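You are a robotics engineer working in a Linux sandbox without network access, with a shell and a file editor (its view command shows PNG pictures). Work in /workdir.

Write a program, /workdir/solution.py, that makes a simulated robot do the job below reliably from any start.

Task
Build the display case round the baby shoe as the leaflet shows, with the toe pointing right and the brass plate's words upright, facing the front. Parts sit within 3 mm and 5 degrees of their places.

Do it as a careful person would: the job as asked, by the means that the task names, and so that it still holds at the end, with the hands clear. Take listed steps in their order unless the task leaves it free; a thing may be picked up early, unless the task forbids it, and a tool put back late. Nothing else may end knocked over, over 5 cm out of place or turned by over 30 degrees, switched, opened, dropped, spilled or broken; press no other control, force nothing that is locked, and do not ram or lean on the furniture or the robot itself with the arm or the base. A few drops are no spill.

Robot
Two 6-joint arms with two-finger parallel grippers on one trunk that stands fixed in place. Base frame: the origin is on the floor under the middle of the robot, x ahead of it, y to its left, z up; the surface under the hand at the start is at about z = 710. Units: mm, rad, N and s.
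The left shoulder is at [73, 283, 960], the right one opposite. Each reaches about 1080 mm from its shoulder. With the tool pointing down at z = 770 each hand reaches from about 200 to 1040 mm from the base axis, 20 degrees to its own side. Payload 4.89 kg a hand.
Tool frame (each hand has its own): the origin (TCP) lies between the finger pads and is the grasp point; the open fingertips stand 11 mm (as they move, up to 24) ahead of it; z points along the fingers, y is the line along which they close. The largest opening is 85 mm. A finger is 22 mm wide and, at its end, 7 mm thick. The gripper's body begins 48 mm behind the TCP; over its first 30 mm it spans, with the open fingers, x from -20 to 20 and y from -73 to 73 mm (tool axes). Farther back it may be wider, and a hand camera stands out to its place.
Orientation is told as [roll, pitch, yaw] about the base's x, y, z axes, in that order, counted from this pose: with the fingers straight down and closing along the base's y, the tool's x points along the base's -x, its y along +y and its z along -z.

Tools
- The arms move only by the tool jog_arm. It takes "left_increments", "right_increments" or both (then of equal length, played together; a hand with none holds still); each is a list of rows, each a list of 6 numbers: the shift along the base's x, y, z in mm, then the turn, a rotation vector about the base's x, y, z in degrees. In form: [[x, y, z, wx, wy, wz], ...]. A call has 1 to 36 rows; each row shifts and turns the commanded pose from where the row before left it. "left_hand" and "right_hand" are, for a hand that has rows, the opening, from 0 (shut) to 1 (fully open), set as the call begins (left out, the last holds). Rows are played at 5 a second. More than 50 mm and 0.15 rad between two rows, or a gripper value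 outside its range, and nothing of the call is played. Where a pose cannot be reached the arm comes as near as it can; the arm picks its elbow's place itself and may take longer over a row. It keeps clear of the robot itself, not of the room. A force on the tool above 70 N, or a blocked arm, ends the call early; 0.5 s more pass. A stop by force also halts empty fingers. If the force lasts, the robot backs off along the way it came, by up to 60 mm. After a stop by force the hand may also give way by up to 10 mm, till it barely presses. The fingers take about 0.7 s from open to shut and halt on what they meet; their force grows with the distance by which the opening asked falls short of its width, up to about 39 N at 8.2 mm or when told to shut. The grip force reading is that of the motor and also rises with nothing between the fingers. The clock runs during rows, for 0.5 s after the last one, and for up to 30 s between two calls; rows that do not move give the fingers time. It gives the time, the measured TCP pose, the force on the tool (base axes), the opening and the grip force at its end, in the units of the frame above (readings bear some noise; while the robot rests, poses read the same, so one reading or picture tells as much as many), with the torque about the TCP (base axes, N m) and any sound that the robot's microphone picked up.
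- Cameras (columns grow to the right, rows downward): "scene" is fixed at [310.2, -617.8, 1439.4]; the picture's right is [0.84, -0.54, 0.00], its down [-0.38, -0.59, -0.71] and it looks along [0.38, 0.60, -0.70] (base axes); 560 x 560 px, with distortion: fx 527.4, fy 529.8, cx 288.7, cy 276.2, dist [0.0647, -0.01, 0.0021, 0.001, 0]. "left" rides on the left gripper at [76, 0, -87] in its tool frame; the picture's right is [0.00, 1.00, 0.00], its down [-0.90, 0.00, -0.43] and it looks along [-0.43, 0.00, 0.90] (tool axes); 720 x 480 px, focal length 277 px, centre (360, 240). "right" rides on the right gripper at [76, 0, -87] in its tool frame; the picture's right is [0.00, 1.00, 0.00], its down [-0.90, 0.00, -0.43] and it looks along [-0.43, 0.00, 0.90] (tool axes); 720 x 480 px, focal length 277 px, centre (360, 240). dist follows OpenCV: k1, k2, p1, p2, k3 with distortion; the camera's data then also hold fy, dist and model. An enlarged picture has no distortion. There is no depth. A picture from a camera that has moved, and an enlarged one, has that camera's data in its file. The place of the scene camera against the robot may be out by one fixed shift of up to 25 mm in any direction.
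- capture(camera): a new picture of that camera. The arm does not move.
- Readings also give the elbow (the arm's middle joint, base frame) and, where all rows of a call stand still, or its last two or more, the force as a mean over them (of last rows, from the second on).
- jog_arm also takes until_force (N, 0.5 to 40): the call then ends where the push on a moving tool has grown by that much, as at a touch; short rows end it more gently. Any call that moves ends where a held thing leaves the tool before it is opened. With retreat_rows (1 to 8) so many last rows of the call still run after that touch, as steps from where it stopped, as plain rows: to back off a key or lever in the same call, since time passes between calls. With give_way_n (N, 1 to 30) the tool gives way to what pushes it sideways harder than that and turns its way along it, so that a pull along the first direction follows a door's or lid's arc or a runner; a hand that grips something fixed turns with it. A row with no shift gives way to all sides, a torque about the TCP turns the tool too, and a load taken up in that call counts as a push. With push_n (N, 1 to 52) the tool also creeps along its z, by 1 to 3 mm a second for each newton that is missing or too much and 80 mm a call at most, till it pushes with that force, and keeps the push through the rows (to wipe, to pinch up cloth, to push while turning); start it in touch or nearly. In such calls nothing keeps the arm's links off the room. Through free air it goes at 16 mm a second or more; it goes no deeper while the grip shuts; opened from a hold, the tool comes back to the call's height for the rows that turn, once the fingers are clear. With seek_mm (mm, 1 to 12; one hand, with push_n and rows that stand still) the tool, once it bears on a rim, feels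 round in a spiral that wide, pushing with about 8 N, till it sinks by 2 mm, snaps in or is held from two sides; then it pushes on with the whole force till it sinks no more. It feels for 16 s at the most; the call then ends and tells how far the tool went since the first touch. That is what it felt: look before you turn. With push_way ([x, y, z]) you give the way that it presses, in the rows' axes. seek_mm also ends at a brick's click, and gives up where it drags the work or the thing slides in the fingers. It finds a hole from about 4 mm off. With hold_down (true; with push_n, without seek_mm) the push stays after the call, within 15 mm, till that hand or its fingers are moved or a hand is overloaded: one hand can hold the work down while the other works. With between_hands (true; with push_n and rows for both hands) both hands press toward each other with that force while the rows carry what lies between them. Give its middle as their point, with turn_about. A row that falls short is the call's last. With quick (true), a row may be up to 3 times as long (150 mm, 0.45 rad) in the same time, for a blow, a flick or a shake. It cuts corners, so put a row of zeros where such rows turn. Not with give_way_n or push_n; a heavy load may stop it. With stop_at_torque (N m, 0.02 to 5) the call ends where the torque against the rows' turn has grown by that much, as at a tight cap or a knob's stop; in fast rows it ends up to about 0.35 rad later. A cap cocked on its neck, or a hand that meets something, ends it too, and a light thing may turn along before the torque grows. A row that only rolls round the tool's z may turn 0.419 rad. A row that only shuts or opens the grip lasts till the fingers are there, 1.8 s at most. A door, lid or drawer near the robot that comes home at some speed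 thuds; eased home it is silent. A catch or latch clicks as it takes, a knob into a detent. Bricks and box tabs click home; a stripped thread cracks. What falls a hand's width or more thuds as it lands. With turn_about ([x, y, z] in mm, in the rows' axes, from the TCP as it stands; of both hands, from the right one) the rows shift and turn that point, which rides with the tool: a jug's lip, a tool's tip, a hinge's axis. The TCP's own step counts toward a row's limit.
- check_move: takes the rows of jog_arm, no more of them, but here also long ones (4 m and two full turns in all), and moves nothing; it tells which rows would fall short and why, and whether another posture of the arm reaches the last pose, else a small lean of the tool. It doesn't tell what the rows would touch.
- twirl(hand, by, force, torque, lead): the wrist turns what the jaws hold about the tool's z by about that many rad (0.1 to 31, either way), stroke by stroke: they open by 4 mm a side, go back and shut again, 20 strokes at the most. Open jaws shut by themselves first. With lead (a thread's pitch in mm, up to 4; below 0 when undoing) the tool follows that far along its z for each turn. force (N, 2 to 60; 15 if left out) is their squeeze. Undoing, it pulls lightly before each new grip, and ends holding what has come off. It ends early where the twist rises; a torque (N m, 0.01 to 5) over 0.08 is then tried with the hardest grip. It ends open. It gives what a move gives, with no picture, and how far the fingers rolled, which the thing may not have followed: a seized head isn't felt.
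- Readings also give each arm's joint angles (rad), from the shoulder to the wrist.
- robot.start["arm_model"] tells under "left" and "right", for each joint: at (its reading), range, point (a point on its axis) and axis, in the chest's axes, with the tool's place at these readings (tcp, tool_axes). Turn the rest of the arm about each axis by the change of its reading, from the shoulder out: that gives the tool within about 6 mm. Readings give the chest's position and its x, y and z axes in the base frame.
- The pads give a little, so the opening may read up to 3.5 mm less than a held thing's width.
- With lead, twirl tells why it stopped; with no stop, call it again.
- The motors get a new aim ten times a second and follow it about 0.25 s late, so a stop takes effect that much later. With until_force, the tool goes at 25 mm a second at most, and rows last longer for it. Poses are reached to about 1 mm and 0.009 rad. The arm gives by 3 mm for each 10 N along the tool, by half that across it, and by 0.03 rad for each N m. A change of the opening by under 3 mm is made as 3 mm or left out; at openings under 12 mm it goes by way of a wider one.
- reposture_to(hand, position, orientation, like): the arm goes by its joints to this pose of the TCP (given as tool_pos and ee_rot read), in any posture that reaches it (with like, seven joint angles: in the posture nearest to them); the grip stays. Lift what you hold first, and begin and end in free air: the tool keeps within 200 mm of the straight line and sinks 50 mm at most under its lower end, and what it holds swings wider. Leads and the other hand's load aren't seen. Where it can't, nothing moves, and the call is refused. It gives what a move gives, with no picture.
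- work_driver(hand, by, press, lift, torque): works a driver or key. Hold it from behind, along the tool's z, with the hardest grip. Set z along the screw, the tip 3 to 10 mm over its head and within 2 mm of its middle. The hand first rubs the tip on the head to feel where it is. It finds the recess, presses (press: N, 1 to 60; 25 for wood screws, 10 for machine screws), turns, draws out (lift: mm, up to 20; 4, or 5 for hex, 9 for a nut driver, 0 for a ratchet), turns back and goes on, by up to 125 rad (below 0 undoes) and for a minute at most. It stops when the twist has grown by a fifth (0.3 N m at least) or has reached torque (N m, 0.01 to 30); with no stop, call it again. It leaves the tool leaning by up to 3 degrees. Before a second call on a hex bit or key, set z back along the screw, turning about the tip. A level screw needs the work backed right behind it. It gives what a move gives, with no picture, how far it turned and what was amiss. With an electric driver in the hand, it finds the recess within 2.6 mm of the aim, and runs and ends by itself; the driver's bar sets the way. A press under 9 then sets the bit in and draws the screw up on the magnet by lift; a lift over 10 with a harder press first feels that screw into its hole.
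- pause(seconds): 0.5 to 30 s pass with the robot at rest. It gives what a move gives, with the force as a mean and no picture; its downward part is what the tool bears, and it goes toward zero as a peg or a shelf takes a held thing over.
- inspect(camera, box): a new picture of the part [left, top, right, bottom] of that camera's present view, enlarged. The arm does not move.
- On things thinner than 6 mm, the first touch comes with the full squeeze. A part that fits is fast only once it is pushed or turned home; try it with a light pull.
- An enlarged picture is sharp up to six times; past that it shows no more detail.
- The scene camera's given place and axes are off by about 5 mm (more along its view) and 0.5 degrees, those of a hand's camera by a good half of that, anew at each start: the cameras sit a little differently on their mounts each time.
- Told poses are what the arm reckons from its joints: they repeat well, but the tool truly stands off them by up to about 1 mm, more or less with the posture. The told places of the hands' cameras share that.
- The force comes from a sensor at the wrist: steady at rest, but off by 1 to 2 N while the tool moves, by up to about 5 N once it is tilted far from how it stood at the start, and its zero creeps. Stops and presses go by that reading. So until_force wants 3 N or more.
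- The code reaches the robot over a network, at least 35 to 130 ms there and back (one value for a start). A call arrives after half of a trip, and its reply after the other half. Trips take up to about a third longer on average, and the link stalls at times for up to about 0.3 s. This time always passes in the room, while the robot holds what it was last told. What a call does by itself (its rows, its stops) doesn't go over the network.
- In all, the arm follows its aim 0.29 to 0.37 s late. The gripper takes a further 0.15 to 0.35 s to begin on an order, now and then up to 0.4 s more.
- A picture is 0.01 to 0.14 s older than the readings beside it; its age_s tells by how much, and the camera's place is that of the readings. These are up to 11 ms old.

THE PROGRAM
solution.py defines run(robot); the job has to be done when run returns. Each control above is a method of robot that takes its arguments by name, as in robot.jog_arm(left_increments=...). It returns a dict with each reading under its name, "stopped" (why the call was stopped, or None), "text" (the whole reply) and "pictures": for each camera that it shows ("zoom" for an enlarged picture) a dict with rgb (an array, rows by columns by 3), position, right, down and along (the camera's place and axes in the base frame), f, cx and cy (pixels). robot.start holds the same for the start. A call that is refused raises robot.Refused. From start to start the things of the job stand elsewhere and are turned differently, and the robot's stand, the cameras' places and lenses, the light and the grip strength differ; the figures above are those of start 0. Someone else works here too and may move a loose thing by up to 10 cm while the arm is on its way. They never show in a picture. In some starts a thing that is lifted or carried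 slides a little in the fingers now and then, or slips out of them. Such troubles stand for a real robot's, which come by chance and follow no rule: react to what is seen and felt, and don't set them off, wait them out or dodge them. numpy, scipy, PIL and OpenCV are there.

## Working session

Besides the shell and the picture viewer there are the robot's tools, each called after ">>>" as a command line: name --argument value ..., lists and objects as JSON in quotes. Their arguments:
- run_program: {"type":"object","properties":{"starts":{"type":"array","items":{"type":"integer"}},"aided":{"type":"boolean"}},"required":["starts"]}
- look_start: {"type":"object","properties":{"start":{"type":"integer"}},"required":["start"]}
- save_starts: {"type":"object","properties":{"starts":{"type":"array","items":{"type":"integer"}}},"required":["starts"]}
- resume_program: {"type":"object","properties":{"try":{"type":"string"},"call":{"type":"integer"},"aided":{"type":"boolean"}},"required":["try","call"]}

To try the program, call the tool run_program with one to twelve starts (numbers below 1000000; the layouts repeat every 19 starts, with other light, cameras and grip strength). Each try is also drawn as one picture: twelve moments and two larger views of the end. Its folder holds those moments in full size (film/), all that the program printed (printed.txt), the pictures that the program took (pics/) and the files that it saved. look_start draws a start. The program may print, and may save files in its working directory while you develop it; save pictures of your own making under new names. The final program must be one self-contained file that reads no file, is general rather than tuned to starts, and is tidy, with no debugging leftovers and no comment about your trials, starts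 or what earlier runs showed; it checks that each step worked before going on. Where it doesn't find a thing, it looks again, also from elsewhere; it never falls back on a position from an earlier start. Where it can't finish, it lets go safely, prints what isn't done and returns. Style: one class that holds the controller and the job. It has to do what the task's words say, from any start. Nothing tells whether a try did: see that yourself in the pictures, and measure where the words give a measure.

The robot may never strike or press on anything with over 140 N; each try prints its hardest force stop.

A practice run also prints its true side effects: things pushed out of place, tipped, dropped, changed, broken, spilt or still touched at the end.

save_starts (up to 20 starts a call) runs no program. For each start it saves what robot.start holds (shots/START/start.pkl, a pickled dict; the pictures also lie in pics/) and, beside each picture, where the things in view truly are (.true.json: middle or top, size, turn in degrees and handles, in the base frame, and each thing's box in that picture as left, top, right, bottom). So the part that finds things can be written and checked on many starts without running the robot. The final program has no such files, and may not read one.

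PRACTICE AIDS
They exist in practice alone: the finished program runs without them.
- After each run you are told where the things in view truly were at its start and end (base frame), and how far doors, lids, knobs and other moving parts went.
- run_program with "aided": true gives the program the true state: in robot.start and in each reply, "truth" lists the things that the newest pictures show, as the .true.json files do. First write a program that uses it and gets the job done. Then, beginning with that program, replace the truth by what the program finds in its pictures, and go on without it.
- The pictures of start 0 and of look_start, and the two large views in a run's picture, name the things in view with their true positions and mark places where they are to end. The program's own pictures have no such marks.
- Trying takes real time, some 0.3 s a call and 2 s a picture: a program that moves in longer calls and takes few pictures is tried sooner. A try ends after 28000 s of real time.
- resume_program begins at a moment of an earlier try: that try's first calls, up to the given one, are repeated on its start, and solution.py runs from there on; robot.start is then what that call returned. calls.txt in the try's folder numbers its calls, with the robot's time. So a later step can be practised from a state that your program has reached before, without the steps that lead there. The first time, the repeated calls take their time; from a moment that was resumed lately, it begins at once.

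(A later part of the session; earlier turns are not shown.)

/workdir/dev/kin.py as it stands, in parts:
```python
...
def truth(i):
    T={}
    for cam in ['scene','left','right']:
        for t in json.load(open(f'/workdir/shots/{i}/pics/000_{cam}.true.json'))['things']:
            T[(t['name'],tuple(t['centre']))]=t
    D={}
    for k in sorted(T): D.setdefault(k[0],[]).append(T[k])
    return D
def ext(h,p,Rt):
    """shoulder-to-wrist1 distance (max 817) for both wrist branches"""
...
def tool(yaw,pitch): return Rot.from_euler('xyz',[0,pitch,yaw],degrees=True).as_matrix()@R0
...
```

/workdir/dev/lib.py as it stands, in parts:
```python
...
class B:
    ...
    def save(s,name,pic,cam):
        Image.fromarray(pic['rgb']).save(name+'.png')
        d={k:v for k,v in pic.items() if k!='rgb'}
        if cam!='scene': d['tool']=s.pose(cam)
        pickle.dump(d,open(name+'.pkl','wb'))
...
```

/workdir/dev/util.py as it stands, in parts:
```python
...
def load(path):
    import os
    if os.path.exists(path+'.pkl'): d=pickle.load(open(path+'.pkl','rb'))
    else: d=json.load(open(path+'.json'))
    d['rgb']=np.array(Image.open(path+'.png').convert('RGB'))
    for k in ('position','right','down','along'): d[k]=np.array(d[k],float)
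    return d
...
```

View /workdir/dev/a.png

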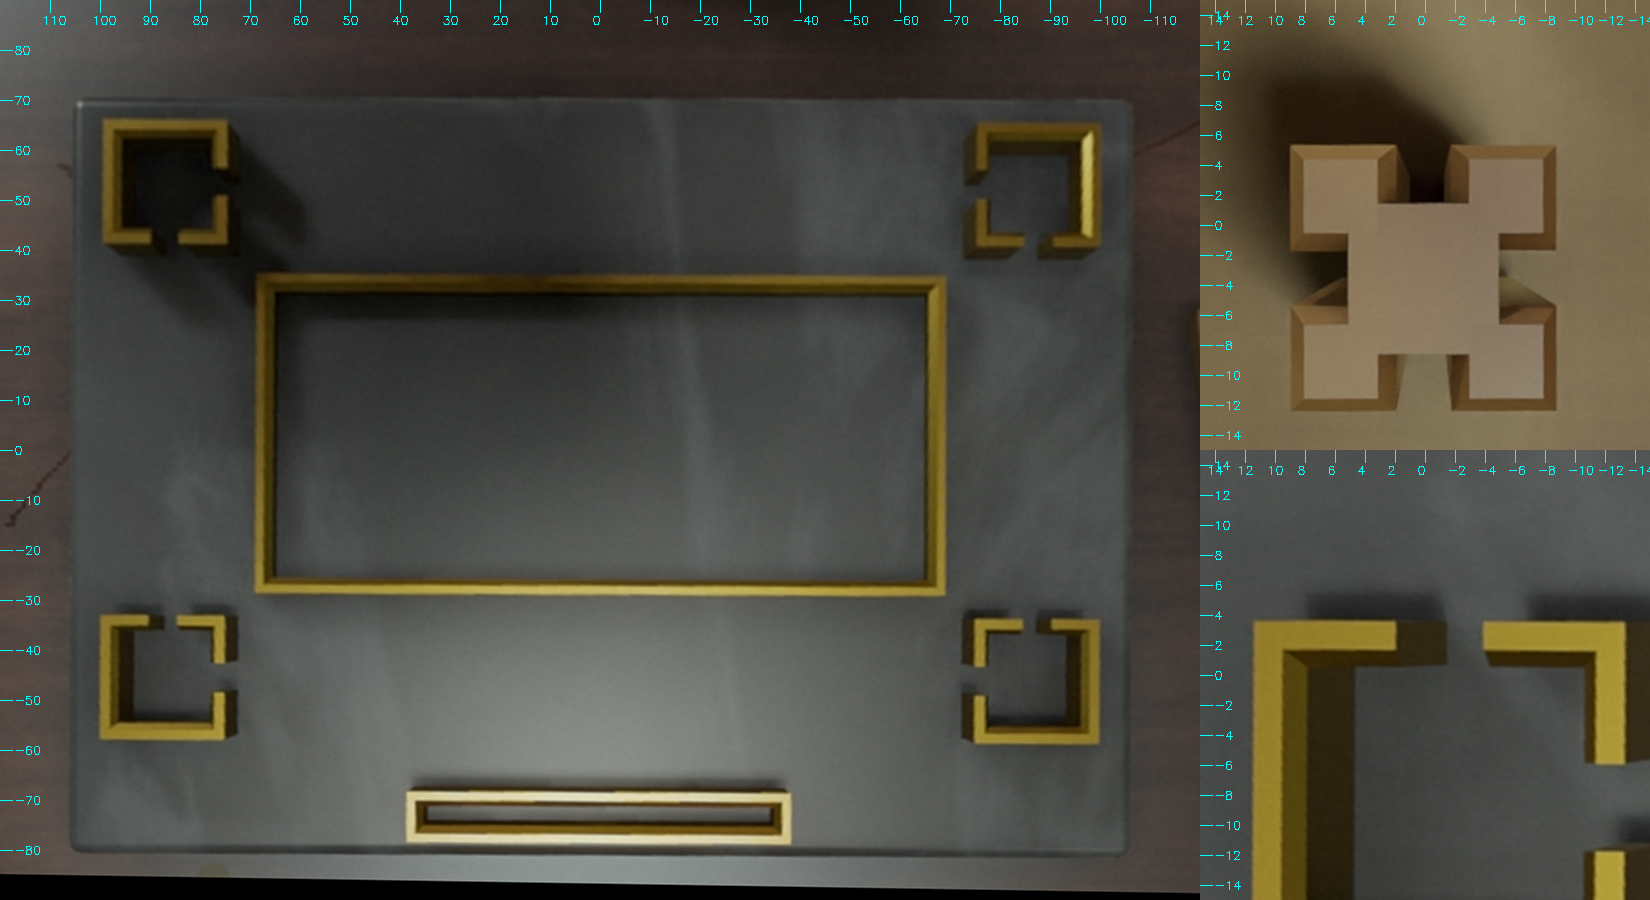

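```bash
cd /workdir; mkdir -p src; cat > src/10_geometry.py <<'E'
# ---------------------------------------------------------------- geometry

def frame(pos=(0, 0, 0), yaw=0.0, pitch=0.0, roll=0.0):
    """A 4x4 pose; the angles are degrees about the fixed x, y and z axes."""
    pose = np.eye(4)
    pose[:3, :3] = Rotation.from_euler("xyz", [roll, pitch, yaw], degrees=True).as_matrix()
    pose[:3, 3] = pos
    return pose


def nudge(delta):
    """The pose of a shift (mm) and a rotation vector (rad)."""
    pose = np.eye(4)
    pose[:3, :3] = Rotation.from_rotvec(delta[3:]).as_matrix()
    pose[:3, 3] = delta[:3]
    return pose


def delta_of(pose):
    return np.r_[pose[:3, 3], Rotation.from_matrix(pose[:3, :3]).as_rotvec()]


def apply(pose, points):
    return np.asarray(points, float) @ pose[:3, :3].T + pose[:3, 3]


def shifted(pose, shift):
    return frame(shift) @ pose


def yaw_of(pose):
    return np.degrees(np.arctan2(pose[1, 0], pose[0, 0]))


def tilt_of(pose):
    return np.degrees(np.arccos(np.clip(pose[2, 2], -1, 1)))


def wrap(angle, period=360.0):
    return (angle + period / 2) % period - period / 2


def path_edges(corners, z, closed=True):
    """The edges along a list of (x, y) corners at one height."""
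    points = [(x, y, z) for x, y in corners]
    return list(zip(points, points[1:] + points[:1] if closed else points[1:]))


def rectangle(hx, hy, x=0.0, y=0.0):
    return [(x - hx, y - hy), (x + hx, y - hy), (x + hx, y + hy), (x - hx, y + hy)]


def uprights(corners, z0, z1):
    return [((x, y, z0), (x, y, z1)) for x, y in corners]


def solid(hx, hy, z0, z1, x=0.0, y=0.0):
    return (x - hx, y - hy, z0), (x + hx, y + hy, z1)


def block_edges(hx, hy, z0, z1):
    corners = rectangle(hx, hy)
    return path_edges(corners, z0) + path_edges(corners, z1) + uprights(corners, z0, z1)


def make_shape(edges, solids, spacing):
    """Sample points along the edges, with the boxes that can hide them."""
    points, ways = [], []
    for a, b in np.array(edges, float):
        length = np.linalg.norm(b - a)
        count = max(1, round(length / spacing))
        points += [a + (b - a) * (k + 0.5) / count for k in range(count)]
        ways += [(b - a) / length] * count
    return Shape(np.array(points), np.array(ways), np.array(solids, float).reshape(-1, 2, 3))
E
cat > src/30_vision.py <<'E'
# ---------------------------------------------------------------- vision

def project(view, points):
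    """Pixel indices and depths of points given in the view's frame of reference."""
    local = apply(inv(view.pose), points)
    depth = np.maximum(local[..., 2], 1e-3)
    return view.centre + view.f * local[..., :2] / depth[..., None], depth


def lookup(image, pixels):
    flat = pixels.reshape(pixels.shape[0], -1, 2).astype(np.float32)
    values = cv2.remap(image, flat, None, cv2.INTER_LINEAR, borderMode=cv2.BORDER_REPLICATE)
    return values.reshape(pixels.shape[:-1] + image.shape[2:])


def hidden(eye, points, pose, solids, margin):
    """Which points lie behind the boxes (grown by the margin) as seen from the eye."""
    if not len(solids):
        return np.zeros(len(points), bool)
    eye = apply(inv(pose), eye)
    rays = apply(inv(pose), points) - eye
    rays = np.where(np.abs(rays) < 1e-9, 1e-9, rays)[:, None]
    a, b = (solids[:, 0] - margin - eye) / rays, (solids[:, 1] + margin - eye) / rays
    enter, leave = np.minimum(a, b).max(2), np.maximum(a, b).min(2)
    return ((enter < leave) & (enter < 1) & (leave > 0)).any(1)


def visible(view, shape, pose, others=()):
    points = apply(pose, shape.points)
    pixels, depth = project(view, points)
    seen = (depth > 15) & ((pixels > 6) & (pixels < np.array(view.image.shape[1::-1]) - 7)).all(1)
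    eye = view.pose[:3, 3]
    seen &= ~hidden(eye, points, pose, shape.solids, -0.04)
    for other_pose, solids in [*view.screens, *others]:
        seen &= ~hidden(eye, points, other_pose, solids, 0.4)
    return seen


def edge_profiles(view, shape, pose, seen, reach):
    """Edge strength across each visible edge point, in half pixels out to the reach,
    and how far each point moves across its edge for a small change of the pose."""
    local, ways = shape.points[seen], shape.ways[seen]
    pixels, _ = project(view, apply(pose, local))
    along = project(view, apply(pose, local + 0.5 * ways))[0] - pixels
    along /= np.maximum(np.linalg.norm(along, axis=1, keepdims=True), 1e-9)
    across = along[:, ::-1] * [-1, 1]
    steps = np.array([0.1, 0.1, 0.1, 1e-3, 1e-3, 1e-3])
    slopes = np.stack([((project(view, apply(pose @ nudge(d), local))[0] - pixels) * across).sum(1)
                       for d in np.diag(steps)], 1) / steps
    offsets = np.arange(-2 * reach - 2, 2 * reach + 3) / 2
    line = pixels[:, None] + offsets[:, None] * across[:, None]
    colours = np.mean([lookup(view.image, line + k * along[:, None]) for k in (-3, -1.5, 0, 1.5, 3)], 0)
    light = uniform_filter1d(colours.mean(2), 17, axis=1)[:, 2:-2] + 25
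    return np.linalg.norm(colours[:, 4:] - colours[:, :-4], axis=2) / light, slopes


def sweep(views, shape, pose, spans, others=()):
    """The pose on a grid of small changes, spans = {axis: (half range, step)}, with the most edge."""
    axes = list(spans)
    ticks = [np.arange(-round(half / step), round(half / step) + 1) * step for half, step in spans.values()]
    trials = np.zeros((np.prod([len(t) for t in ticks]), 6))
    trials[:, axes] = np.stack(np.meshgrid(*ticks, indexing="ij"), -1).reshape(len(trials), -1)
    score = np.zeros(len(trials))
    for view in views:
        seen = visible(view, shape, pose, others)
        if seen.sum() < 8:
            continue
        seen[np.flatnonzero(seen)[np.random.default_rng(0).permutation(seen.sum())[300:]]] = False
        _, slopes = edge_profiles(view, shape, pose, seen, 1)
        reach = int(min((np.abs(slopes[:, axes]) @ [half for half, _ in spans.values()]).max(), 400)) + 2
        strength, _ = edge_profiles(view, shape, pose, seen, reach)
        coarse = np.median(np.linalg.norm(slopes[:, axes] * [step for _, step in spans.values()], axis=1))
        strength = gaussian_filter1d(strength / (strength + 0.12), max(0.5, 0.6 * coarse), axis=1)
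        rows = np.arange(len(strength))
        for k in range(0, len(trials), 4000):
            cells = np.rint(2 * (trials[k:k + 4000] @ slopes.T + reach)).astype(int)
            score[k:k + 4000] += strength[rows, np.clip(cells, 0, 4 * reach)].sum(1)
    return pose @ nudge(trials[np.argmax(score)])


def refine(views, shape, pose, sigmas, others=(), prior=None, gates=(4, 3, 2, 1.5, 1.2, 1.2)):
    """Pull the shape's edges onto the pictures' edges. The sigmas (mm and rad, in the shape's axes)
    tell how far the pose may stray from the prior. Gives the pose and the share of edges found."""
    prior = pose if prior is None else prior
    stiffness = np.diag(1 / np.maximum(sigmas, 1e-6) ** 2)
    support, count = 0.0, 0
    for gate in gates:
        normal, pull = stiffness.copy(), -stiffness @ delta_of(inv(prior) @ pose)
        hits, count = 0, 0
        for view in views:
            seen = visible(view, shape, pose, others)
            if not seen.any():
                continue
            reach = int(2 * gate) + 2
            strength, slopes = edge_profiles(view, shape, pose, seen, reach)
            left, mid, right = strength[:, :-2], strength[:, 1:-1], strength[:, 2:]
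            bend = np.minimum(left - 2 * mid + right, -1e-9)
            offsets = (np.arange(1, 4 * reach) + np.clip(0.5 * (left - right) / bend, -0.5, 0.5)) / 2 - reach
            merit = ((mid >= left) & (mid > right)) * mid ** 2 / (mid ** 2 + 0.08 ** 2)
            merit = merit * np.exp(-0.5 * (offsets / gate) ** 2)
            best = np.arange(len(merit)), merit.argmax(1)
            weight, miss = merit[best] ** 2, offsets[best]
            normal += slopes.T * weight @ slopes
            pull += slopes.T * weight @ miss
            hits += (merit[best] > 0.25).sum()
            count += len(miss)
        pose = pose @ nudge(np.linalg.solve(normal, pull))
        support = hits / max(count, 1)
    return Fit(pose, support, count)
E
cat > src/00_head.py <<'E'
"""Builds the display case round the baby shoe."""
from collections import namedtuple

import cv2
import numpy as np
from numpy.linalg import inv
from scipy.ndimage import gaussian_filter1d, uniform_filter1d
from scipy.optimize import least_squares
from scipy.spatial.transform import Rotation

Shape = namedtuple("Shape", "points ways solids")
View = namedtuple("View", "image pose f centre screens")
Fit = namedtuple("Fit", "pose support count")

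E
cat > dev/core.py <<'E'
import glob,sys
sys.path.insert(0,'/workdir/dev')
from util import load, Image, pickle, json
for _f in sorted(glob.glob('/workdir/src/[0-3]*.py')): exec(compile(open(_f).read(),_f,'exec'))
def mkview(pic,X=np.eye(4),screens=()):
    T=np.eye(4); T[:3,:3]=Rotation.from_matrix(np.stack([pic['right'],pic['down'],pic['along']],1)).as_matrix(); T[:3,3]=pic['position']
    return View(cv2.GaussianBlur(pic['rgb'].astype(np.float32),(0,0),0.7),T@X,pic['f'],np.array([pic['cx'],pic['cy']])-0.5,list(screens))
def draw(view,items,scale=2,gain=1.3):
    im=cv2.resize(np.clip(view.image*gain,0,255).astype(np.uint8),None,fx=scale,fy=scale,interpolation=cv2.INTER_CUBIC)
    for it in items:
        shape,pose=it[:2]; others=it[2] if len(it)>2 else ()
        s=visible(view,shape,pose,others); px,_=project(view,apply(pose,shape.points[s]))
        for u,v in (px+0.5)*scale-0.5: cv2.circle(im,(int(round(u*8)),int(round(v*8))),9,(0,255,255),-1,cv2.LINE_AA,3)
    return im
def show(ims,cols,out='/workdir/dev/a.png'):
    h=max(i.shape[0] for i in ims); w=max(i.shape[1] for i in ims)
    M=np.zeros((h*((len(ims)+cols-1)//cols),w*cols,3),np.uint8)
    for k,i in enumerate(ims): M[k//cols*h:k//cols*h+i.shape[0],k%cols*w:k%cols*w+i.shape[1]]=i
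    Image.fromarray(M).save(out)
def fitdims(build,dims,free,views,poses,sig,iters=6,gate=(3,2.5,2,1.5,1.2,1.2)):
    """joint refinement of dimensions and per-view poses"""
    dims=dict(dims); poses=list(poses)
    for g in gate:
        shape=build(**dims); A=[];b=[]
        n=len(free)+6*len(views)
        for k,(v,T) in enumerate(zip(views,poses)):
            seen=visible(v,shape,T); reach=int(2*g)+2
            st,J=edge_profiles(v,shape,T,seen,reach)
            l,m,r=st[:,:-2],st[:,1:-1],st[:,2:]
            off=(np.arange(1,4*reach)+np.clip(.5*(l-r)/np.minimum(l-2*m+r,-1e-9),-.5,.5))/2-reach
            me=((m>=l)&(m>r))*m**2/(m**2+.08**2)*np.exp(-.5*(off/g)**2)
            be=np.arange(len(me)),me.argmax(1); w=me[be]; miss=off[be]
            px=project(v,apply(T,shape.points[seen]))[0]; al=project(v,apply(T,shape.points[seen]+.5*shape.ways[seen]))[0]-px; al/=np.linalg.norm(al,axis=1,keepdims=True); ac=al[:,::-1]*[-1,1]
            row=np.zeros((len(w),n))
            for j,f in enumerate(free):
                d=dict(dims); d[f]+=1e-6; s2=build(**d)
                if len(s2.points)!=len(shape.points): d[f]-=2e-6; s2=build(**d); sg=-1
                else: sg=1
                row[:,j]=sg*((project(v,apply(T,s2.points[seen]))[0]-px)*ac).sum(1)/1e-6
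            row[:,len(free)+6*k:len(free)+6*k+6]=J
            A.append(row*w[:,None]); b.append(miss*w)
        A=np.vstack(A); b=np.concatenate(b)
        N=A.T@A+np.diag(np.r_[[0.3]*len(free),np.tile(1/np.maximum(sig,1e-6)**2,len(views))])
        x=np.linalg.solve(N,A.T@b)
        for j,f in enumerate(free): dims[f]+=x[j]
        poses=[T@nudge(x[len(free)+6*k:len(free)+6*k+6]) for k,T in enumerate(poses)]
    sd=np.sqrt(np.diag(inv(N)))
    print(' '.join(f'{f}={dims[f]:.2f}({sd[j]*.5:.2f})' for j,f in enumerate(free)))
    return dims,poses
E
cat > dev/d_plinth.py <<'E'
from core import *
def plinth(sx=50,sy=88,so=12.4,st=10.4,si=9.4,sh=10,sc=3,gap=2.8,fx=32.5,fy=70,fw=1.5,fw2=3,fh=4,fc=2,tx=-76,thx=5,thy=38.5,tw=1.5,tw2=3,th=10,tc=3,bx=-6,bhx=80,bhy=112):
    E=[];S=[solid(bhx,bhy,-24,0,bx)]
    for a in (-1,1):
        for b in (-1,1):
            m=lambda pts:[(a*(sx+x),b*(sy+y)) for x,y in pts]
            for r,z in ((so,0),(so,sh),(st,sh),(si,sh-sc),(si,0)):
                E+=path_edges(m([(-r,gap),(-r,r),(r,r),(r,-r),(gap,-r)]),z,False)+path_edges(m([(-r,-gap),(-r,-r),(-gap,-r)]),z,False)
            for r,top in ((st,sh),(si,sh-sc)):
                for x0,x1,y0,y1 in ((r,so,-so,so),(-so,so,r,so),(-so,-r,gap,so),(-so,-r,-so,-gap),(gap,so,-so,-r),(-so,-gap,-so,-r)):
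                    c=np.array(m([(x0,y0),(x1,y1)])); S.append(((*c.min(0),0),(*c.max(0),top)))
    for x,hx,hy,w,w2,h,c in ((0,fx,fy,fw,fw2,fh,fc),(tx,thx,thy,tw,tw2,th,tc)):
        for i,z in ((0,0),(0,h),(w,h),(w2,h-c),(w2,0)): E+=path_edges(rectangle(hx-i,hy-i,x),z)
        for i,top in ((w,h),(w2,h-c)):
            for s in (-1,1): S+=[solid(i/2,hy,0,top,x+s*(hx-i/2)),solid(hx,i/2,0,top,x,s*(hy-i/2))]
    E+=path_edges(rectangle(bhx,bhy,bx),0)
    return make_shape(E,S,3.01)
if __name__=='__main__':
    import inspect,time
    dims={k:v.default for k,v in inspect.signature(plinth).parameters.items()}
    R='/workdir/runs/007_start0/'
    views=[mkview(load(R+f'pl{k}')) for k in range(6)]
    poses=[]
    sh=plinth()
    for v in views:
        t=time.time()
        T=sweep([v],sh,frame([775,0,734],1),{0:(7,.7),1:(7,.7),2:(6,1.5),5:(.02,.007)})
        f=refine([v],sh,T,np.array([5,5,5,.02,.02,.02])); poses.append(f.pose); print(np.round(delta_of(f.pose),3),round(f.support,2),f.count,round(time.time()-t,2))
    free=[k for k in dims if k not in ('sy',)]
    dims,poses=fitdims(plinth,dims,free,views,poses,np.array([5,5,5,.02,.02,.02]))
    dims,poses=fitdims(plinth,dims,free,views,poses,np.array([5,5,5,.02,.02,.02]))
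    sh=plinth(**dims)
    for v,T in zip(views,poses): print(np.round(delta_of(T),3),refine([v],sh,T,np.array([5,5,5,.02,.02,.02]))[1:])
    Z=[];ZP=[]
    for k in (0,3,4):
        for s in 'st':
            v=mkview(load(R+f'pl{k}{s}')); Z.append(v); ZP.append(poses[k])
    dims,ZP=fitdims(plinth,dims,'so st si sh sc gap fw fw2 fh fc thx thy tw tw2 th tc'.split(),Z,ZP,np.array([.03,.03,.01,1e-4,1e-4,1e-4]),gate=(5,4,3,3,2,2,1.5,1.5))
    sh=plinth(**dims)
    show([draw(Z[k],[(sh,ZP[k])],1,1.6) for k in (0,1,4,5)],2)
E
cd dev; python3 d_plinth.py
```

```text
[ 7.73194e+02  2.19000e-01  7.32941e+02 -2.00000e-03 -5.00000e-03
  1.30000e-02] 0.81 1433 0.45
[ 7.74887e+02  3.15200e+00  7.33044e+02 -6.00000e-03 -8.00000e-03
  1.30000e-02] 0.82 1181 0.38
[ 7.77447e+02  3.87500e+00  7.33027e+02  6.00000e-03 -1.10000e-02
  1.20000e-02] 0.86 1169 0.51
[ 7.77768e+02  2.23600e+00  7.31511e+02  1.00000e-03 -3.00000e-03
  1.10000e-02] 0.82 1171 0.36
[ 7.75408e+02  6.14000e-01  7.29844e+02 -6.00000e-03 -7.00000e-03
  1.00000e-02] 0.76 1344 0.4
[ 7.72296e+02 -3.01900e+00  7.31520e+02  3.00000e-03  9.00000e-03
  1.40000e-02] 0.74 1256 0.36
sx=49.99(0.01) so=12.51(0.01) st=10.46(0.01) si=9.35(0.01) sh=9.72(0.03) sc=1.73(0.04) gap=2.80(0.91) fx=32.85(0.01) fy=70.81(0.01) fw=1.75(0.01) fw2=3.14(0.01) fh=4.73(0.03) fc=1.92(0.04) tx=-75.93(0.01) thx=5.03(0.01) thy=38.59(0.03) tw=1.67(0.02) tw2=2.68(0.02) th=9.69(0.05) tc=3.75(0.08) bx=-6.19(0.02) bhx=79.37(0.02) bhy=110.70(0.02)
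sx=50.01(0.01) so=12.51(0.01) st=10.46(0.01) si=9.34(0.01) sh=9.72(0.03) sc=1.70(0.04) gap=2.80(0.91) fx=32.85(0.01) fy=70.81(0.01) fw=1.75(0.01) fw2=3.14(0.01) fh=4.72(0.03) fc=1.86(0.03) tx=-75.97(0.01) thx=5.05(0.01) thy=38.59(0.03) tw=1.68(0.02) tw2=2.44(0.02) th=9.59(0.05) tc=4.05(0.08) bx=-7.20(0.01) bhx=78.39(0.02) bhy=110.61(0.02)
[ 7.73229e+02  2.83000e-01  7.32821e+02 -4.00000e-03  4.00000e-03
  1.30000e-02] (np.float64(0.9610951008645533), 1388)
[ 7.74859e+02  2.91400e+00  7.32641e+02 -1.00000e-03  4.00000e-03
  1.30000e-02] (np.float64(0.9414715719063546), 1196)
[ 7.77420e+02  3.24500e+00  7.32064e+02 -0.00000e+00  3.00000e-03
  1.20000e-02] (np.float64(0.9285099052540913), 1161)
[7.77797e+02 1.79500e+00 7.31140e+02 3.00000e-03 3.00000e-03 1.10000e-02] (np.float64(0.8903394255874674), 1149)
[ 7.74299e+02  1.44000e-01  7.31113e+02 -5.00000e-03  5.00000e-03
  1.00000e-02] (np.float64(0.8893072289156626), 1328)
[ 7.72217e+02 -2.66700e+00  7.32269e+02 -7.00000e-03 -2.00000e-03
  1.20000e-02] (np.float64(0.762539184952978), 1276)
so=12.48(0.01) st=10.52(0.01) si=9.35(0.01) sh=9.75(0.02) sc=1.27(0.03) gap=2.80(0.91) fw=1.66(0.01) fw2=3.08(0.01) fh=4.83(0.02) fc=2.07(0.04) thx=5.27(0.01) thy=38.69(0.02) tw=2.02(0.01) tw2=2.78(0.01) th=9.53(0.02) tc=5.11(0.05)
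```

View /workdir/dev/a.png

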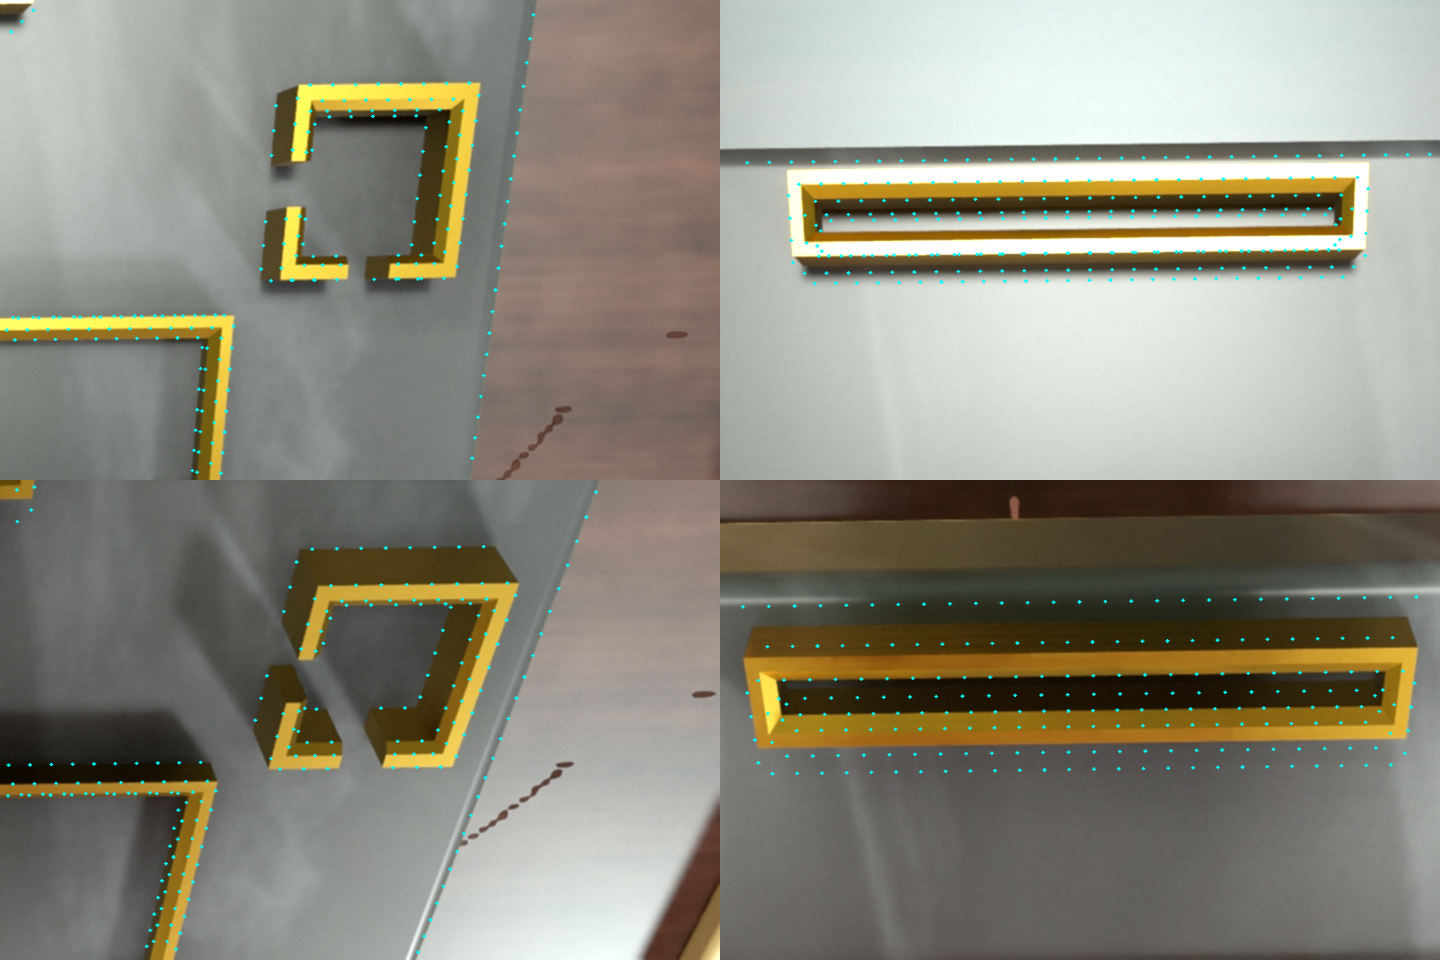

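```bash
cd /workdir/dev; cat > d2.py <<'E'
from d_plinth import *
import inspect
np.set_printoptions(suppress=True,precision=3,linewidth=200)
dims={k:v.default for k,v in inspect.signature(plinth).parameters.items()}
dims.update(so=12.5,st=10.5,si=9.35,sh=9.8,sc=1.3,fx=32.85,fy=70.8,fw=1.7,fw2=3.1,fh=4.8,fc=1.8,thx=5.2,thy=38.7,tw=1.9,tw2=3.2,tc=1.5,bhx=300,bhy=300)
R='/workdir/runs/007_start0/'
views=[mkview(load(R+f'pl{k}')) for k in range(6)]
views+=[mkview(load('/workdir/runs/003_start0/'+n)) for n in ('plinth','plinth_b')]
sig=np.array([5,5,5,.02,.02,.02])
poses=[]
sh=plinth(**dims)
for v in views:
    T=sweep([v],sh,frame([775,0,734],1),{0:(7,.7),1:(7,.7),2:(6,1.5),5:(.02,.007)})
    poses.append(refine([v],sh,T,sig).pose)
best=[]
for tx in np.arange(-79,-75,.5):
    for th in (6,7,8,9,10):
        s=plinth(**{**dims,'tx':tx,'th':th}); k=s.points[:,0]<-68
        s=Shape(s.points[k],s.ways[k],s.solids); sc=0
        for v,T in list(zip(views,poses))[:6]:
            st,_=edge_profiles(v,s,T,visible(v,s,T),1); sc+=(st[:,2]/(st[:,2]+.12)).mean()
        best.append((sc,tx,th))
print(sorted(best)[::-1][:5]); _,dims['tx'],dims['th']=max(best)
free=[k for k in dims if k not in ('sy','bx','bhx','bhy','gap')]
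for _ in range(2): dims,poses=fitdims(plinth,dims,free,views,poses,sig)
Z=[];ZP=[]
for k in (0,3,4):
    for s in 'st':
        v=mkview(load(R+f'pl{k}{s}')); Z.append(v); ZP.append(poses[k])
for n in range(5): Z.append(mkview(load(f'/workdir/runs/003_start0/pl{n}'))); ZP.append(poses[6])
for n in range(2): Z.append(mkview(load(f'/workdir/runs/003_start0/plb{n}'))); ZP.append(poses[7])
dims,ZP=fitdims(plinth,dims,'so st si sh sc fw fw2 fh fc thx thy tw tw2 th tc'.split(),Z,ZP,np.array([.03,.03,.01,1e-4,1e-4,1e-4]),gate=(5,4,3,3,2,2,1.5,1.5))
for T in poses: print(delta_of(T))
# hand-eye
def res(x):
    X=nudge(x[:6]); W=frame(x[6:9],x[9])
    return np.concatenate([delta_of(inv(W)@v.pose@X@inv(v.pose)@T)*[1,1,1,300,300,300] for v,T in list(zip(views,poses))[:6]])
r=least_squares(res,np.r_[np.zeros(6),775,0,734,1]); print(r.x); print(r.fun.reshape(-1,6))
X=nudge(r.x[:6]); pickle.dump(X,open('X_left0.pkl','wb'))
def post(core=5,g=1.85,m=3,o=8.1,h=9,c=3,L=100):
    E=[];S=[solid(core,core,0,L)]
    for a in (-1,1):
        for b in (-1,1):
            f=lambda pts:[(a*x,b*y) for x,y in pts]
            low=f([(core,g),(h,g),(h,h),(g,h),(g,core)])
            E+=path_edges(f([(core,0),(core,m),(o,m),(o,o),(m,o),(m,core),(0,core)]),L,False)+path_edges(low,L-c,False)+path_edges(low,0,False)+uprights(low,0,L-c)
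            S+=[solid((h-g)/2,(h-g)/2,0,L-c,a*(h+g)/2,b*(h+g)/2),solid((o-m)/2,(o-m)/2,0,L,a*(o+m)/2,b*(o+m)/2)]
    return make_shape(E,S,1.51)
V=[mkview(load(R+n),X) for n in ('po0','po1','po2','po1w','po2w')]
P=[]
for v in V:
    T=sweep([v],post(),frame([655,257,718],1),{0:(3,.3),1:(3,.3),2:(2,.5)}); P.append(refine([v],post(),T,np.array([2,2,2,.003,.003,.02])).pose)
d,P=fitdims(post,dict(core=5,g=1.85,m=3,o=8.1,h=9,c=3,L=100),'core g m o h c'.split(),V,P,np.array([2,2,.01,.001,.001,.02]),gate=(5,4,3,3,2,2,1.5,1.5))
for T in P: print(delta_of(T))
sh=plinth(**dims)
show([draw(Z[k],[(sh,ZP[k])],1,1.6) for k in (1,5)]+[draw(V[k],[(post(**d),P[k])],1,1.6) for k in (1,2)],2)
E
python3 d2.py
```

```text
[(np.float32(4.820577), np.float64(-78.0), 9), (np.float32(4.723996), np.float64(-78.0), 10), (np.float32(4.689697), np.float64(-78.0), 8), (np.float32(4.5156794), np.float64(-78.5), 7), (np.float32(4.489745), np.float64(-78.5), 8)]
sx=49.99(0.01) so=12.51(0.01) st=10.44(0.01) si=9.34(0.01) sh=9.73(0.03) sc=1.73(0.04) fx=32.82(0.01) fy=70.81(0.01) fw=1.71(0.01) fw2=3.17(0.01) fh=4.68(0.03) fc=1.84(0.03) tx=-77.97(0.01) thx=5.20(0.01) thy=38.84(0.02) tw=1.88(0.01) tw2=3.34(0.01) th=8.79(0.04) tc=1.78(0.05)
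sx=49.99(0.01) so=12.51(0.01) st=10.44(0.01) si=9.35(0.01) sh=9.74(0.03) sc=1.73(0.04) fx=32.82(0.01) fy=70.81(0.01) fw=1.71(0.01) fw2=3.17(0.01) fh=4.68(0.03) fc=1.84(0.03) tx=-77.97(0.01) thx=5.20(0.01) thy=38.84(0.02) tw=1.88(0.01) tw2=3.34(0.01) th=8.78(0.04) tc=1.78(0.05)
so=12.45(0.00) st=10.53(0.01) si=9.34(0.00) sh=9.91(0.01) sc=1.30(0.02) fw=1.63(0.01) fw2=3.13(0.01) fh=4.90(0.01) fc=1.65(0.02) thx=5.06(0.00) thy=38.74(0.01) tw=1.63(0.01) tw2=3.11(0.01) th=8.89(0.01) tc=1.59(0.02)
[773.235   0.258 732.823  -0.002   0.004   0.013]
[774.857   2.873 732.705   0.001   0.005   0.013]
[777.393   3.22  732.3     0.003   0.004   0.013]
[777.793   1.825 731.273   0.003   0.003   0.011]
[774.331   0.162 731.108  -0.004   0.003   0.011]
[774.231  -2.58  731.971  -0.005   0.      0.012]
[780.162  -1.737 735.002  -0.003   0.002   0.012]
[779.262  -1.668 735.728  -0.001   0.005   0.013]
[ -1.414   3.256  -0.496  -0.003   0.002   0.003 776.839  -0.485 734.506   0.619]
[[ 0.141  0.024  0.042  0.143  0.133  0.067]
 [-0.119  0.011 -0.081  0.018  0.077  0.057]
 [-0.155  0.114 -0.161 -0.006  0.18   0.022]
 [ 0.258 -0.104  0.128 -0.222 -0.101 -0.079]
 [-0.114 -0.063 -0.041 -0.141 -0.118 -0.053]
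 [-0.012  0.018  0.112  0.009  0.251 -0.014]]
core=5.07(0.01) g=1.82(0.00) m=3.03(0.01) o=8.03(0.01) h=9.00(0.00) c=2.02(0.02)
[655.098 256.22  719.157   0.001  -0.      0.016]
[656.005 256.195 717.821  -0.001  -0.003   0.016]
[655.344 256.005 718.196  -0.003  -0.001   0.017]
[656.525 256.334 717.076   0.     -0.003   0.015]
[655.327 255.448 717.221  -0.003  -0.001   0.019]
```

View /workdir/dev/a.png

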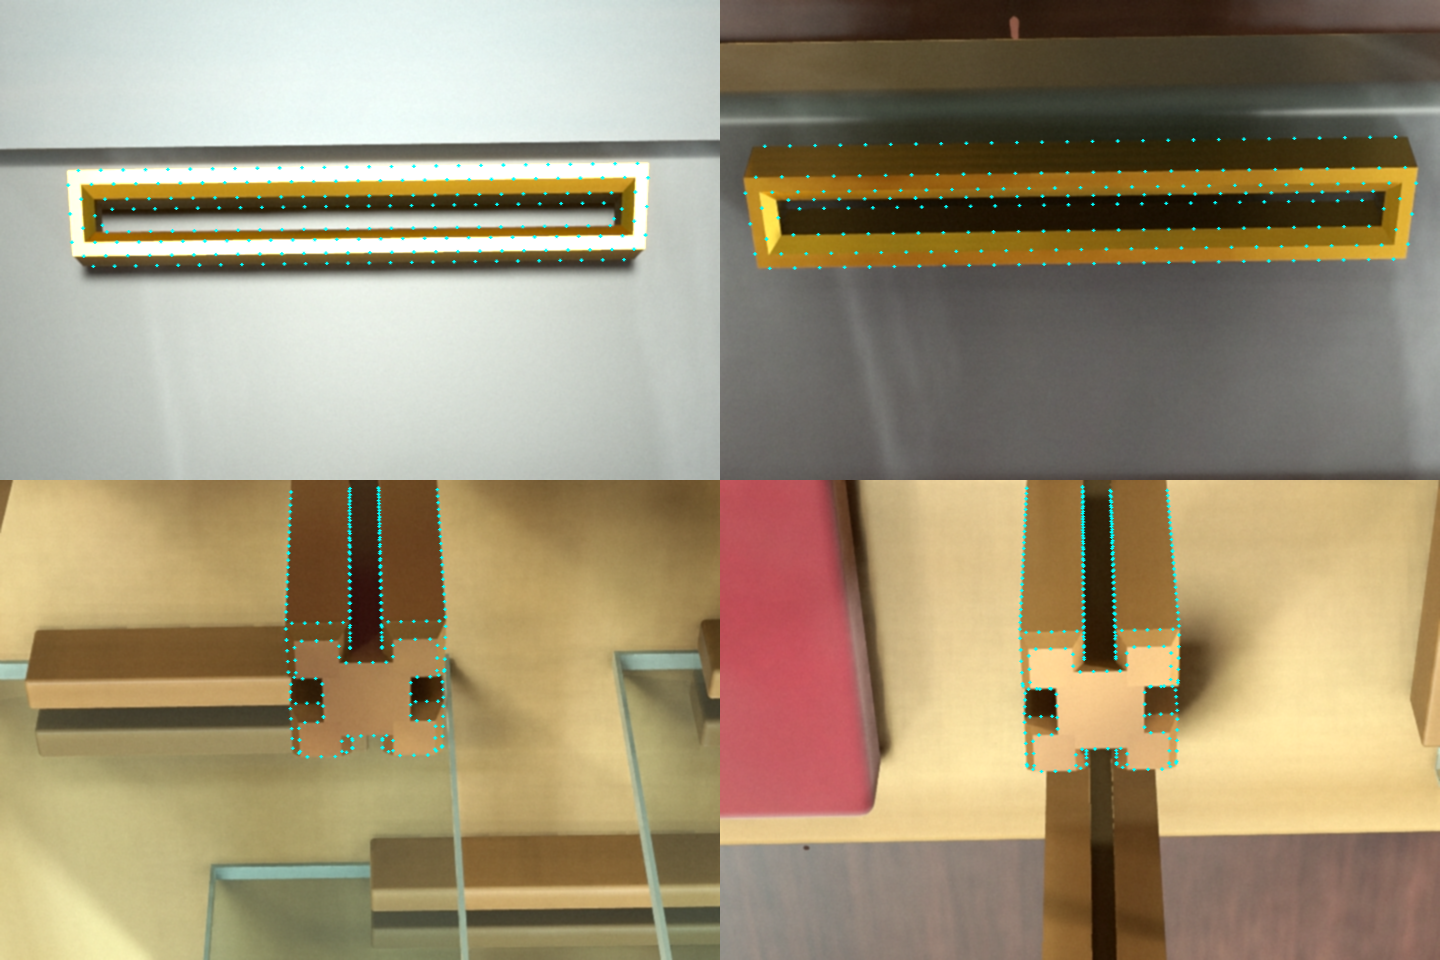

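```bash
cd /workdir/dev; cat > d3.py <<'E'
from kin import *
def Rz(a): return Rot.from_euler('z',a,degrees=True).as_matrix()[:2,:2]
for i in range(19):
    D=truth(i); pl=D['stone plinth'][0]; a=pl['yaw']+90; c=np.array(pl['centre'][:2])+Rz(a)@[8,0]
    bp=D['back panel'][0]; ab=bp['yaw']+90; cb=np.array(bp['centre'][:2])-Rz(ab)@[125,20]
    lid=D['case lid'][0]; al=lid['yaw']+90; cl=np.array(lid['centre'][:2])-Rz(al)@[80,0]
    def need(items):
        out=[]
        for h,x,y,z,yaw,pit in items:
            for d in range(0,400,5):
                if ext(h,list(c+Rz(a)@[x-d,y])+[z],tool(yaw+a,pit))[0]<803: break
            out.append(d)
        return out
    n=need([('left',0,-24,775,-90,0),('left',50,-88,860,0,-25),('left',50,35,945,-90,-25),('left',0,-88,945,0,-25),('right',0,0,820,90,0),('right',0,0,900,0,-20)])
    # free pull
    def hit(d):
        P=np.array([c+Rz(a)@[x-d,y] for x in np.linspace(-88,72,33) for y in (-112,112)])
        g=[]
        for cc,aa,hy in ((cb,ab,120),(cl,al,110)):
            q=np.abs((P-cc)@Rz(aa))-[150,hy]; g.append(int(q.max(1).min()))
        return g
    m=max(n); g=np.min([hit(d) for d in range(0,m+1,5)],0)
    def bn(y,z,pit):
        for d in range(0,400,5):
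            if ext('left',list(np.array(bp['centre'][:2])+Rz(ab)@[-d,y])+[z],tool(-90+ab,pit))[0]<803: return d
    print(i,n,'gap',g,'| board pull',bn(35,835,-25),bn(35,835,-35),'| slot grip',[int(ext(h,list(c+Rz(a)@[-78,0])+[790],tool(s*90+a,0))[0]) for h,s in (('left',-1),('right',1))], 'board front x',int(cb[0]-150),int(cl[0]-150),'plinth front',int(c[0]-88-m))
D=truth(0); b=D['pane board'][0]
for n in D:
    for t in D[n]: print(n,np.round((np.array(t['centre'][:2])-b['centre'][:2])@Rz(b['yaw']+90)),end='; ')
import glob,json
for f in glob.glob('/workdir/shots/*/pics/*.true.json'):
    for t in json.load(open(f))['things']:
        if t['name'] in('case lid board','display case leaflet'): D[t['name']]=t
print(); print(D['case lid board'],D['display case leaflet'])
E
python3 d3.py
```

```text
0 [0, 0, 0, 0, 0, 0] gap [57 25] | board pull 0 0 | slot grip [658, 657] board front x 545 533 plinth front 688
1 [35, 25, 60, 0, 85, 10] gap [34 38] | board pull 0 0 | slot grip [753, 801] board front x 672 710 plinth front 740
2 [0, 0, 0, 0, 0, 0] gap [56 28] | board pull 0 0 | slot grip [702, 587] board front x 532 539 plinth front 666
3 [20, 20, 15, 0, 0, 0] gap [47 49] | board pull 0 0 | slot grip [739, 680] board front x 664 625 plinth front 727
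4 [0, 0, 0, 0, 0, 0] gap [60 27] | board pull 0 0 | slot grip [671, 624] board front x 560 559 plinth front 675
5 [0, 0, 0, 0, 0, 0] gap [48 42] | board pull 0 0 | slot grip [713, 685] board front x 629 604 plinth front 736
6 [0, 0, 0, 0, 0, 0] gap [48 64] | board pull 0 0 | slot grip [696, 573] board front x 556 559 plinth front 654
7 [0, 0, 0, 0, 45, 0] gap [48 33] | board pull 0 0 | slot grip [652, 773] board front x 594 649 plinth front 700
8 [125, 120, 135, 85, 0, 0] gap [26 28] | board pull 10 5 | slot grip [832, 617] board front x 653 587 plinth front 604
9 [25, 25, 15, 0, 30, 0] gap [68 43] | board pull 0 0 | slot grip [743, 754] board front x 673 685 plinth front 763
10 [5, 5, 0, 0, 0, 0] gap [63 40] | board pull 0 0 | slot grip [725, 614] board front x 601 545 plinth front 691
11 [0, 0, 0, 0, 0, 0] gap [48 43] | board pull 0 0 | slot grip [666, 673] board front x 623 580 plinth front 702
12 [70, 65, 75, 35, 20, 0] gap [47 38] | board pull 60 60 | slot grip [783, 744] board front x 736 687 plinth front 735
13 [90, 110, 65, 75, 0, 0] gap [47 45] | board pull 0 0 | slot grip [798, 645] board front x 667 629 plinth front 641
14 [0, 0, 0, 0, 0, 0] gap [55 29] | board pull 0 0 | slot grip [645, 700] board front x 568 588 plinth front 704
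15 [0, 0, 0, 0, 0, 0] gap [61 32] | board pull 0 0 | slot grip [699, 559] board front x 555 489 plinth front 645
16 [40, 45, 35, 10, 0, 0] gap [51 48] | board pull 0 0 | slot grip [757, 606] board front x 640 559 plinth front 660
17 [0, 0, 0, 0, 0, 0] gap [55 49] | board pull 0 0 | slot grip [679, 596] board front x 567 538 plinth front 661
18 [0, 0, 0, 0, 0, 0] gap [55 38] | board pull 0 0 | slot grip [697, 677] board front x 620 586 plinth front 722
baby shoe [-109. -486.]; back panel [125.  20.]; black polish tin [ 90. 187.]; black tin lid [ 90. 187.]; brass plate [-125. -649.]; case lid [  57. -550.]; corner post [-40.  90.]; corner post [-40.  30.]; corner post [-41. -30.]; corner post [-41. -90.]; felt pad [-110.  -35.]; long pane [75. 20.]; pane board [0. 0.]; short pane [25. 60.]; short pane [ 25. -60.]; stone plinth [  69. -289.]; 
{'name': 'case lid board', 'centre': [836.0, -255.0, 722.0], 'size': [240.0, 300.0, 24.0], 'yaw': -85.0, 'tilt': 0, 'foot_top_z': [710.0, 734.0], 'box': [0, 184, 92, 326]} {'name': 'display case leaflet', 'centre': [1034.0, -227.0, 843.0], 'size': [420.0, 193.0, 265.0], 'yaw': -95.0, 'tilt': 0, 'foot_top_z': [710.0, 975.0], 'box': [17, 353, 265, 480]}
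```

```bash
cd /workdir/dev; cat > d4.py <<'E'
from core import *
from kin import truth
import os
np.set_printoptions(suppress=True,precision=2,linewidth=200)
def lab(rgb):
    l=np.log(np.asarray(rgb,float)+8); return np.array([l.mean(),l[0]-l[1],l[1]-l[2]])
S={}
for i in [i for i in range(40) if os.path.exists(f'/workdir/shots/{i}')]:
    D=truth(i)
    for h in ('left','right'):
        v=mkview(load(f'/workdir/shots/{i}/pics/000_{h}'))
        def col(name,pts,k=0):
            if name not in D or k>=len(D[name]): return None
            t=D[name][k]; T=frame([*t['centre'][:2],t['foot_top_z'][0]],t['yaw']+90)
            px,_=project(v,apply(T,pts))
            if not ((px>5)&(px<[715,275])).all(): return None
            return lab(np.median(lookup(v.image,px),0))
        g=lambda xs,ys,zs:[(x,y,z) for x in xs for y in ys for z in zs]
        C=dict(pad=col('felt pad',g([-15,0,15],[-40,0,40],[18])),board=col('pane board',g([-135,-100],[60,80,100],[8])),
          stone=col('stone plinth',g([-60,-50],[-50,0,50],[24])),table=col('stone plinth',g([-120,-140],[-50,0,50],[0])),
          post=col('corner post',g([0],[0],[20,40,60,80]),1),ptop=col('corner post',g([0],[0],[100]),1),lid=col('case lid',g([-50,-35],[-60,0,60],[15])),
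          back=col('back panel',g([0],[-40,0,40],[85,90])),toe=col('baby shoe',g([-5,0,5],[-35,-45],[20])),lboard=col('brass plate',g([40,60],[0,20],[0])))
        ref=C['board'] if h=='left' else C['lboard']
        for k,c in C.items():
            if c is not None:
                S.setdefault(k,[]).append(c)
                if ref is not None: S.setdefault(k+'-board',[]).append(c-ref)
for k in sorted(S):
    a=np.array(S[k]); print(f'{k:14s}',len(a),np.median(a,0),np.percentile(a,3,0),np.percentile(a,97,0))
E
python3 d4.py
```

```text
board          46 [4.99 0.1  0.29] [4.69 0.05 0.2 ] [5.18 0.13 0.35]
board-board    43 [0. 0. 0.] [-0.09 -0.02 -0.01] [0.06 0.01 0.02]
lboard         32 [4.83 0.14 0.34] [4.47 0.08 0.26] [5.1 0.2 0.4]
lboard-board   32 [0. 0. 0.] [0. 0. 0.] [0. 0. 0.]
lid            15 [4.41 0.29 0.45] [4.05 0.26 0.37] [4.64 0.34 0.53]
lid-board      15 [-0.26  0.15  0.09] [-0.77  0.13  0.03] [-0.02  0.18  0.14]
pad            59 [ 4.45  0.7  -0.06] [ 4.31  0.49 -0.15] [4.77 0.82 0.01]
pad-board      54 [-0.53  0.62 -0.36] [-0.66  0.37 -0.43] [-0.07  0.72 -0.31]
post           33 [4.12 0.32 0.54] [3.68 0.2  0.33] [4.74 0.43 0.68]
post-board     31 [-0.81  0.21  0.25] [-1.22  0.12  0.07] [-0.33  0.29  0.35]
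ptop           29 [4.77 0.23 0.37] [4.47 0.15 0.25] [5.02 0.28 0.46]
ptop-board     27 [-0.16  0.11  0.08] [-0.48  0.07 -0.  ] [0.17 0.16 0.15]
stone          45 [4.47 0.01 0.02] [ 4.34 -0.05 -0.04] [4.7  0.05 0.16]
stone-board    43 [-0.4  -0.11 -0.29] [-0.6  -0.17 -0.37] [ 0.   -0.05 -0.19]
table          64 [4.36 0.19 0.07] [ 4.1   0.04 -0.  ] [4.69 0.32 0.17]
table-board    58 [-0.54  0.06 -0.24] [-0.86 -0.1  -0.34] [ 0.09  0.2  -0.13]
toe            35 [4.71 0.14 0.84] [4.37 0.09 0.71] [4.98 0.22 0.96]
toe-board      34 [-0.1   0.    0.51] [-0.37 -0.04  0.39] [0.24 0.04 0.59]
```

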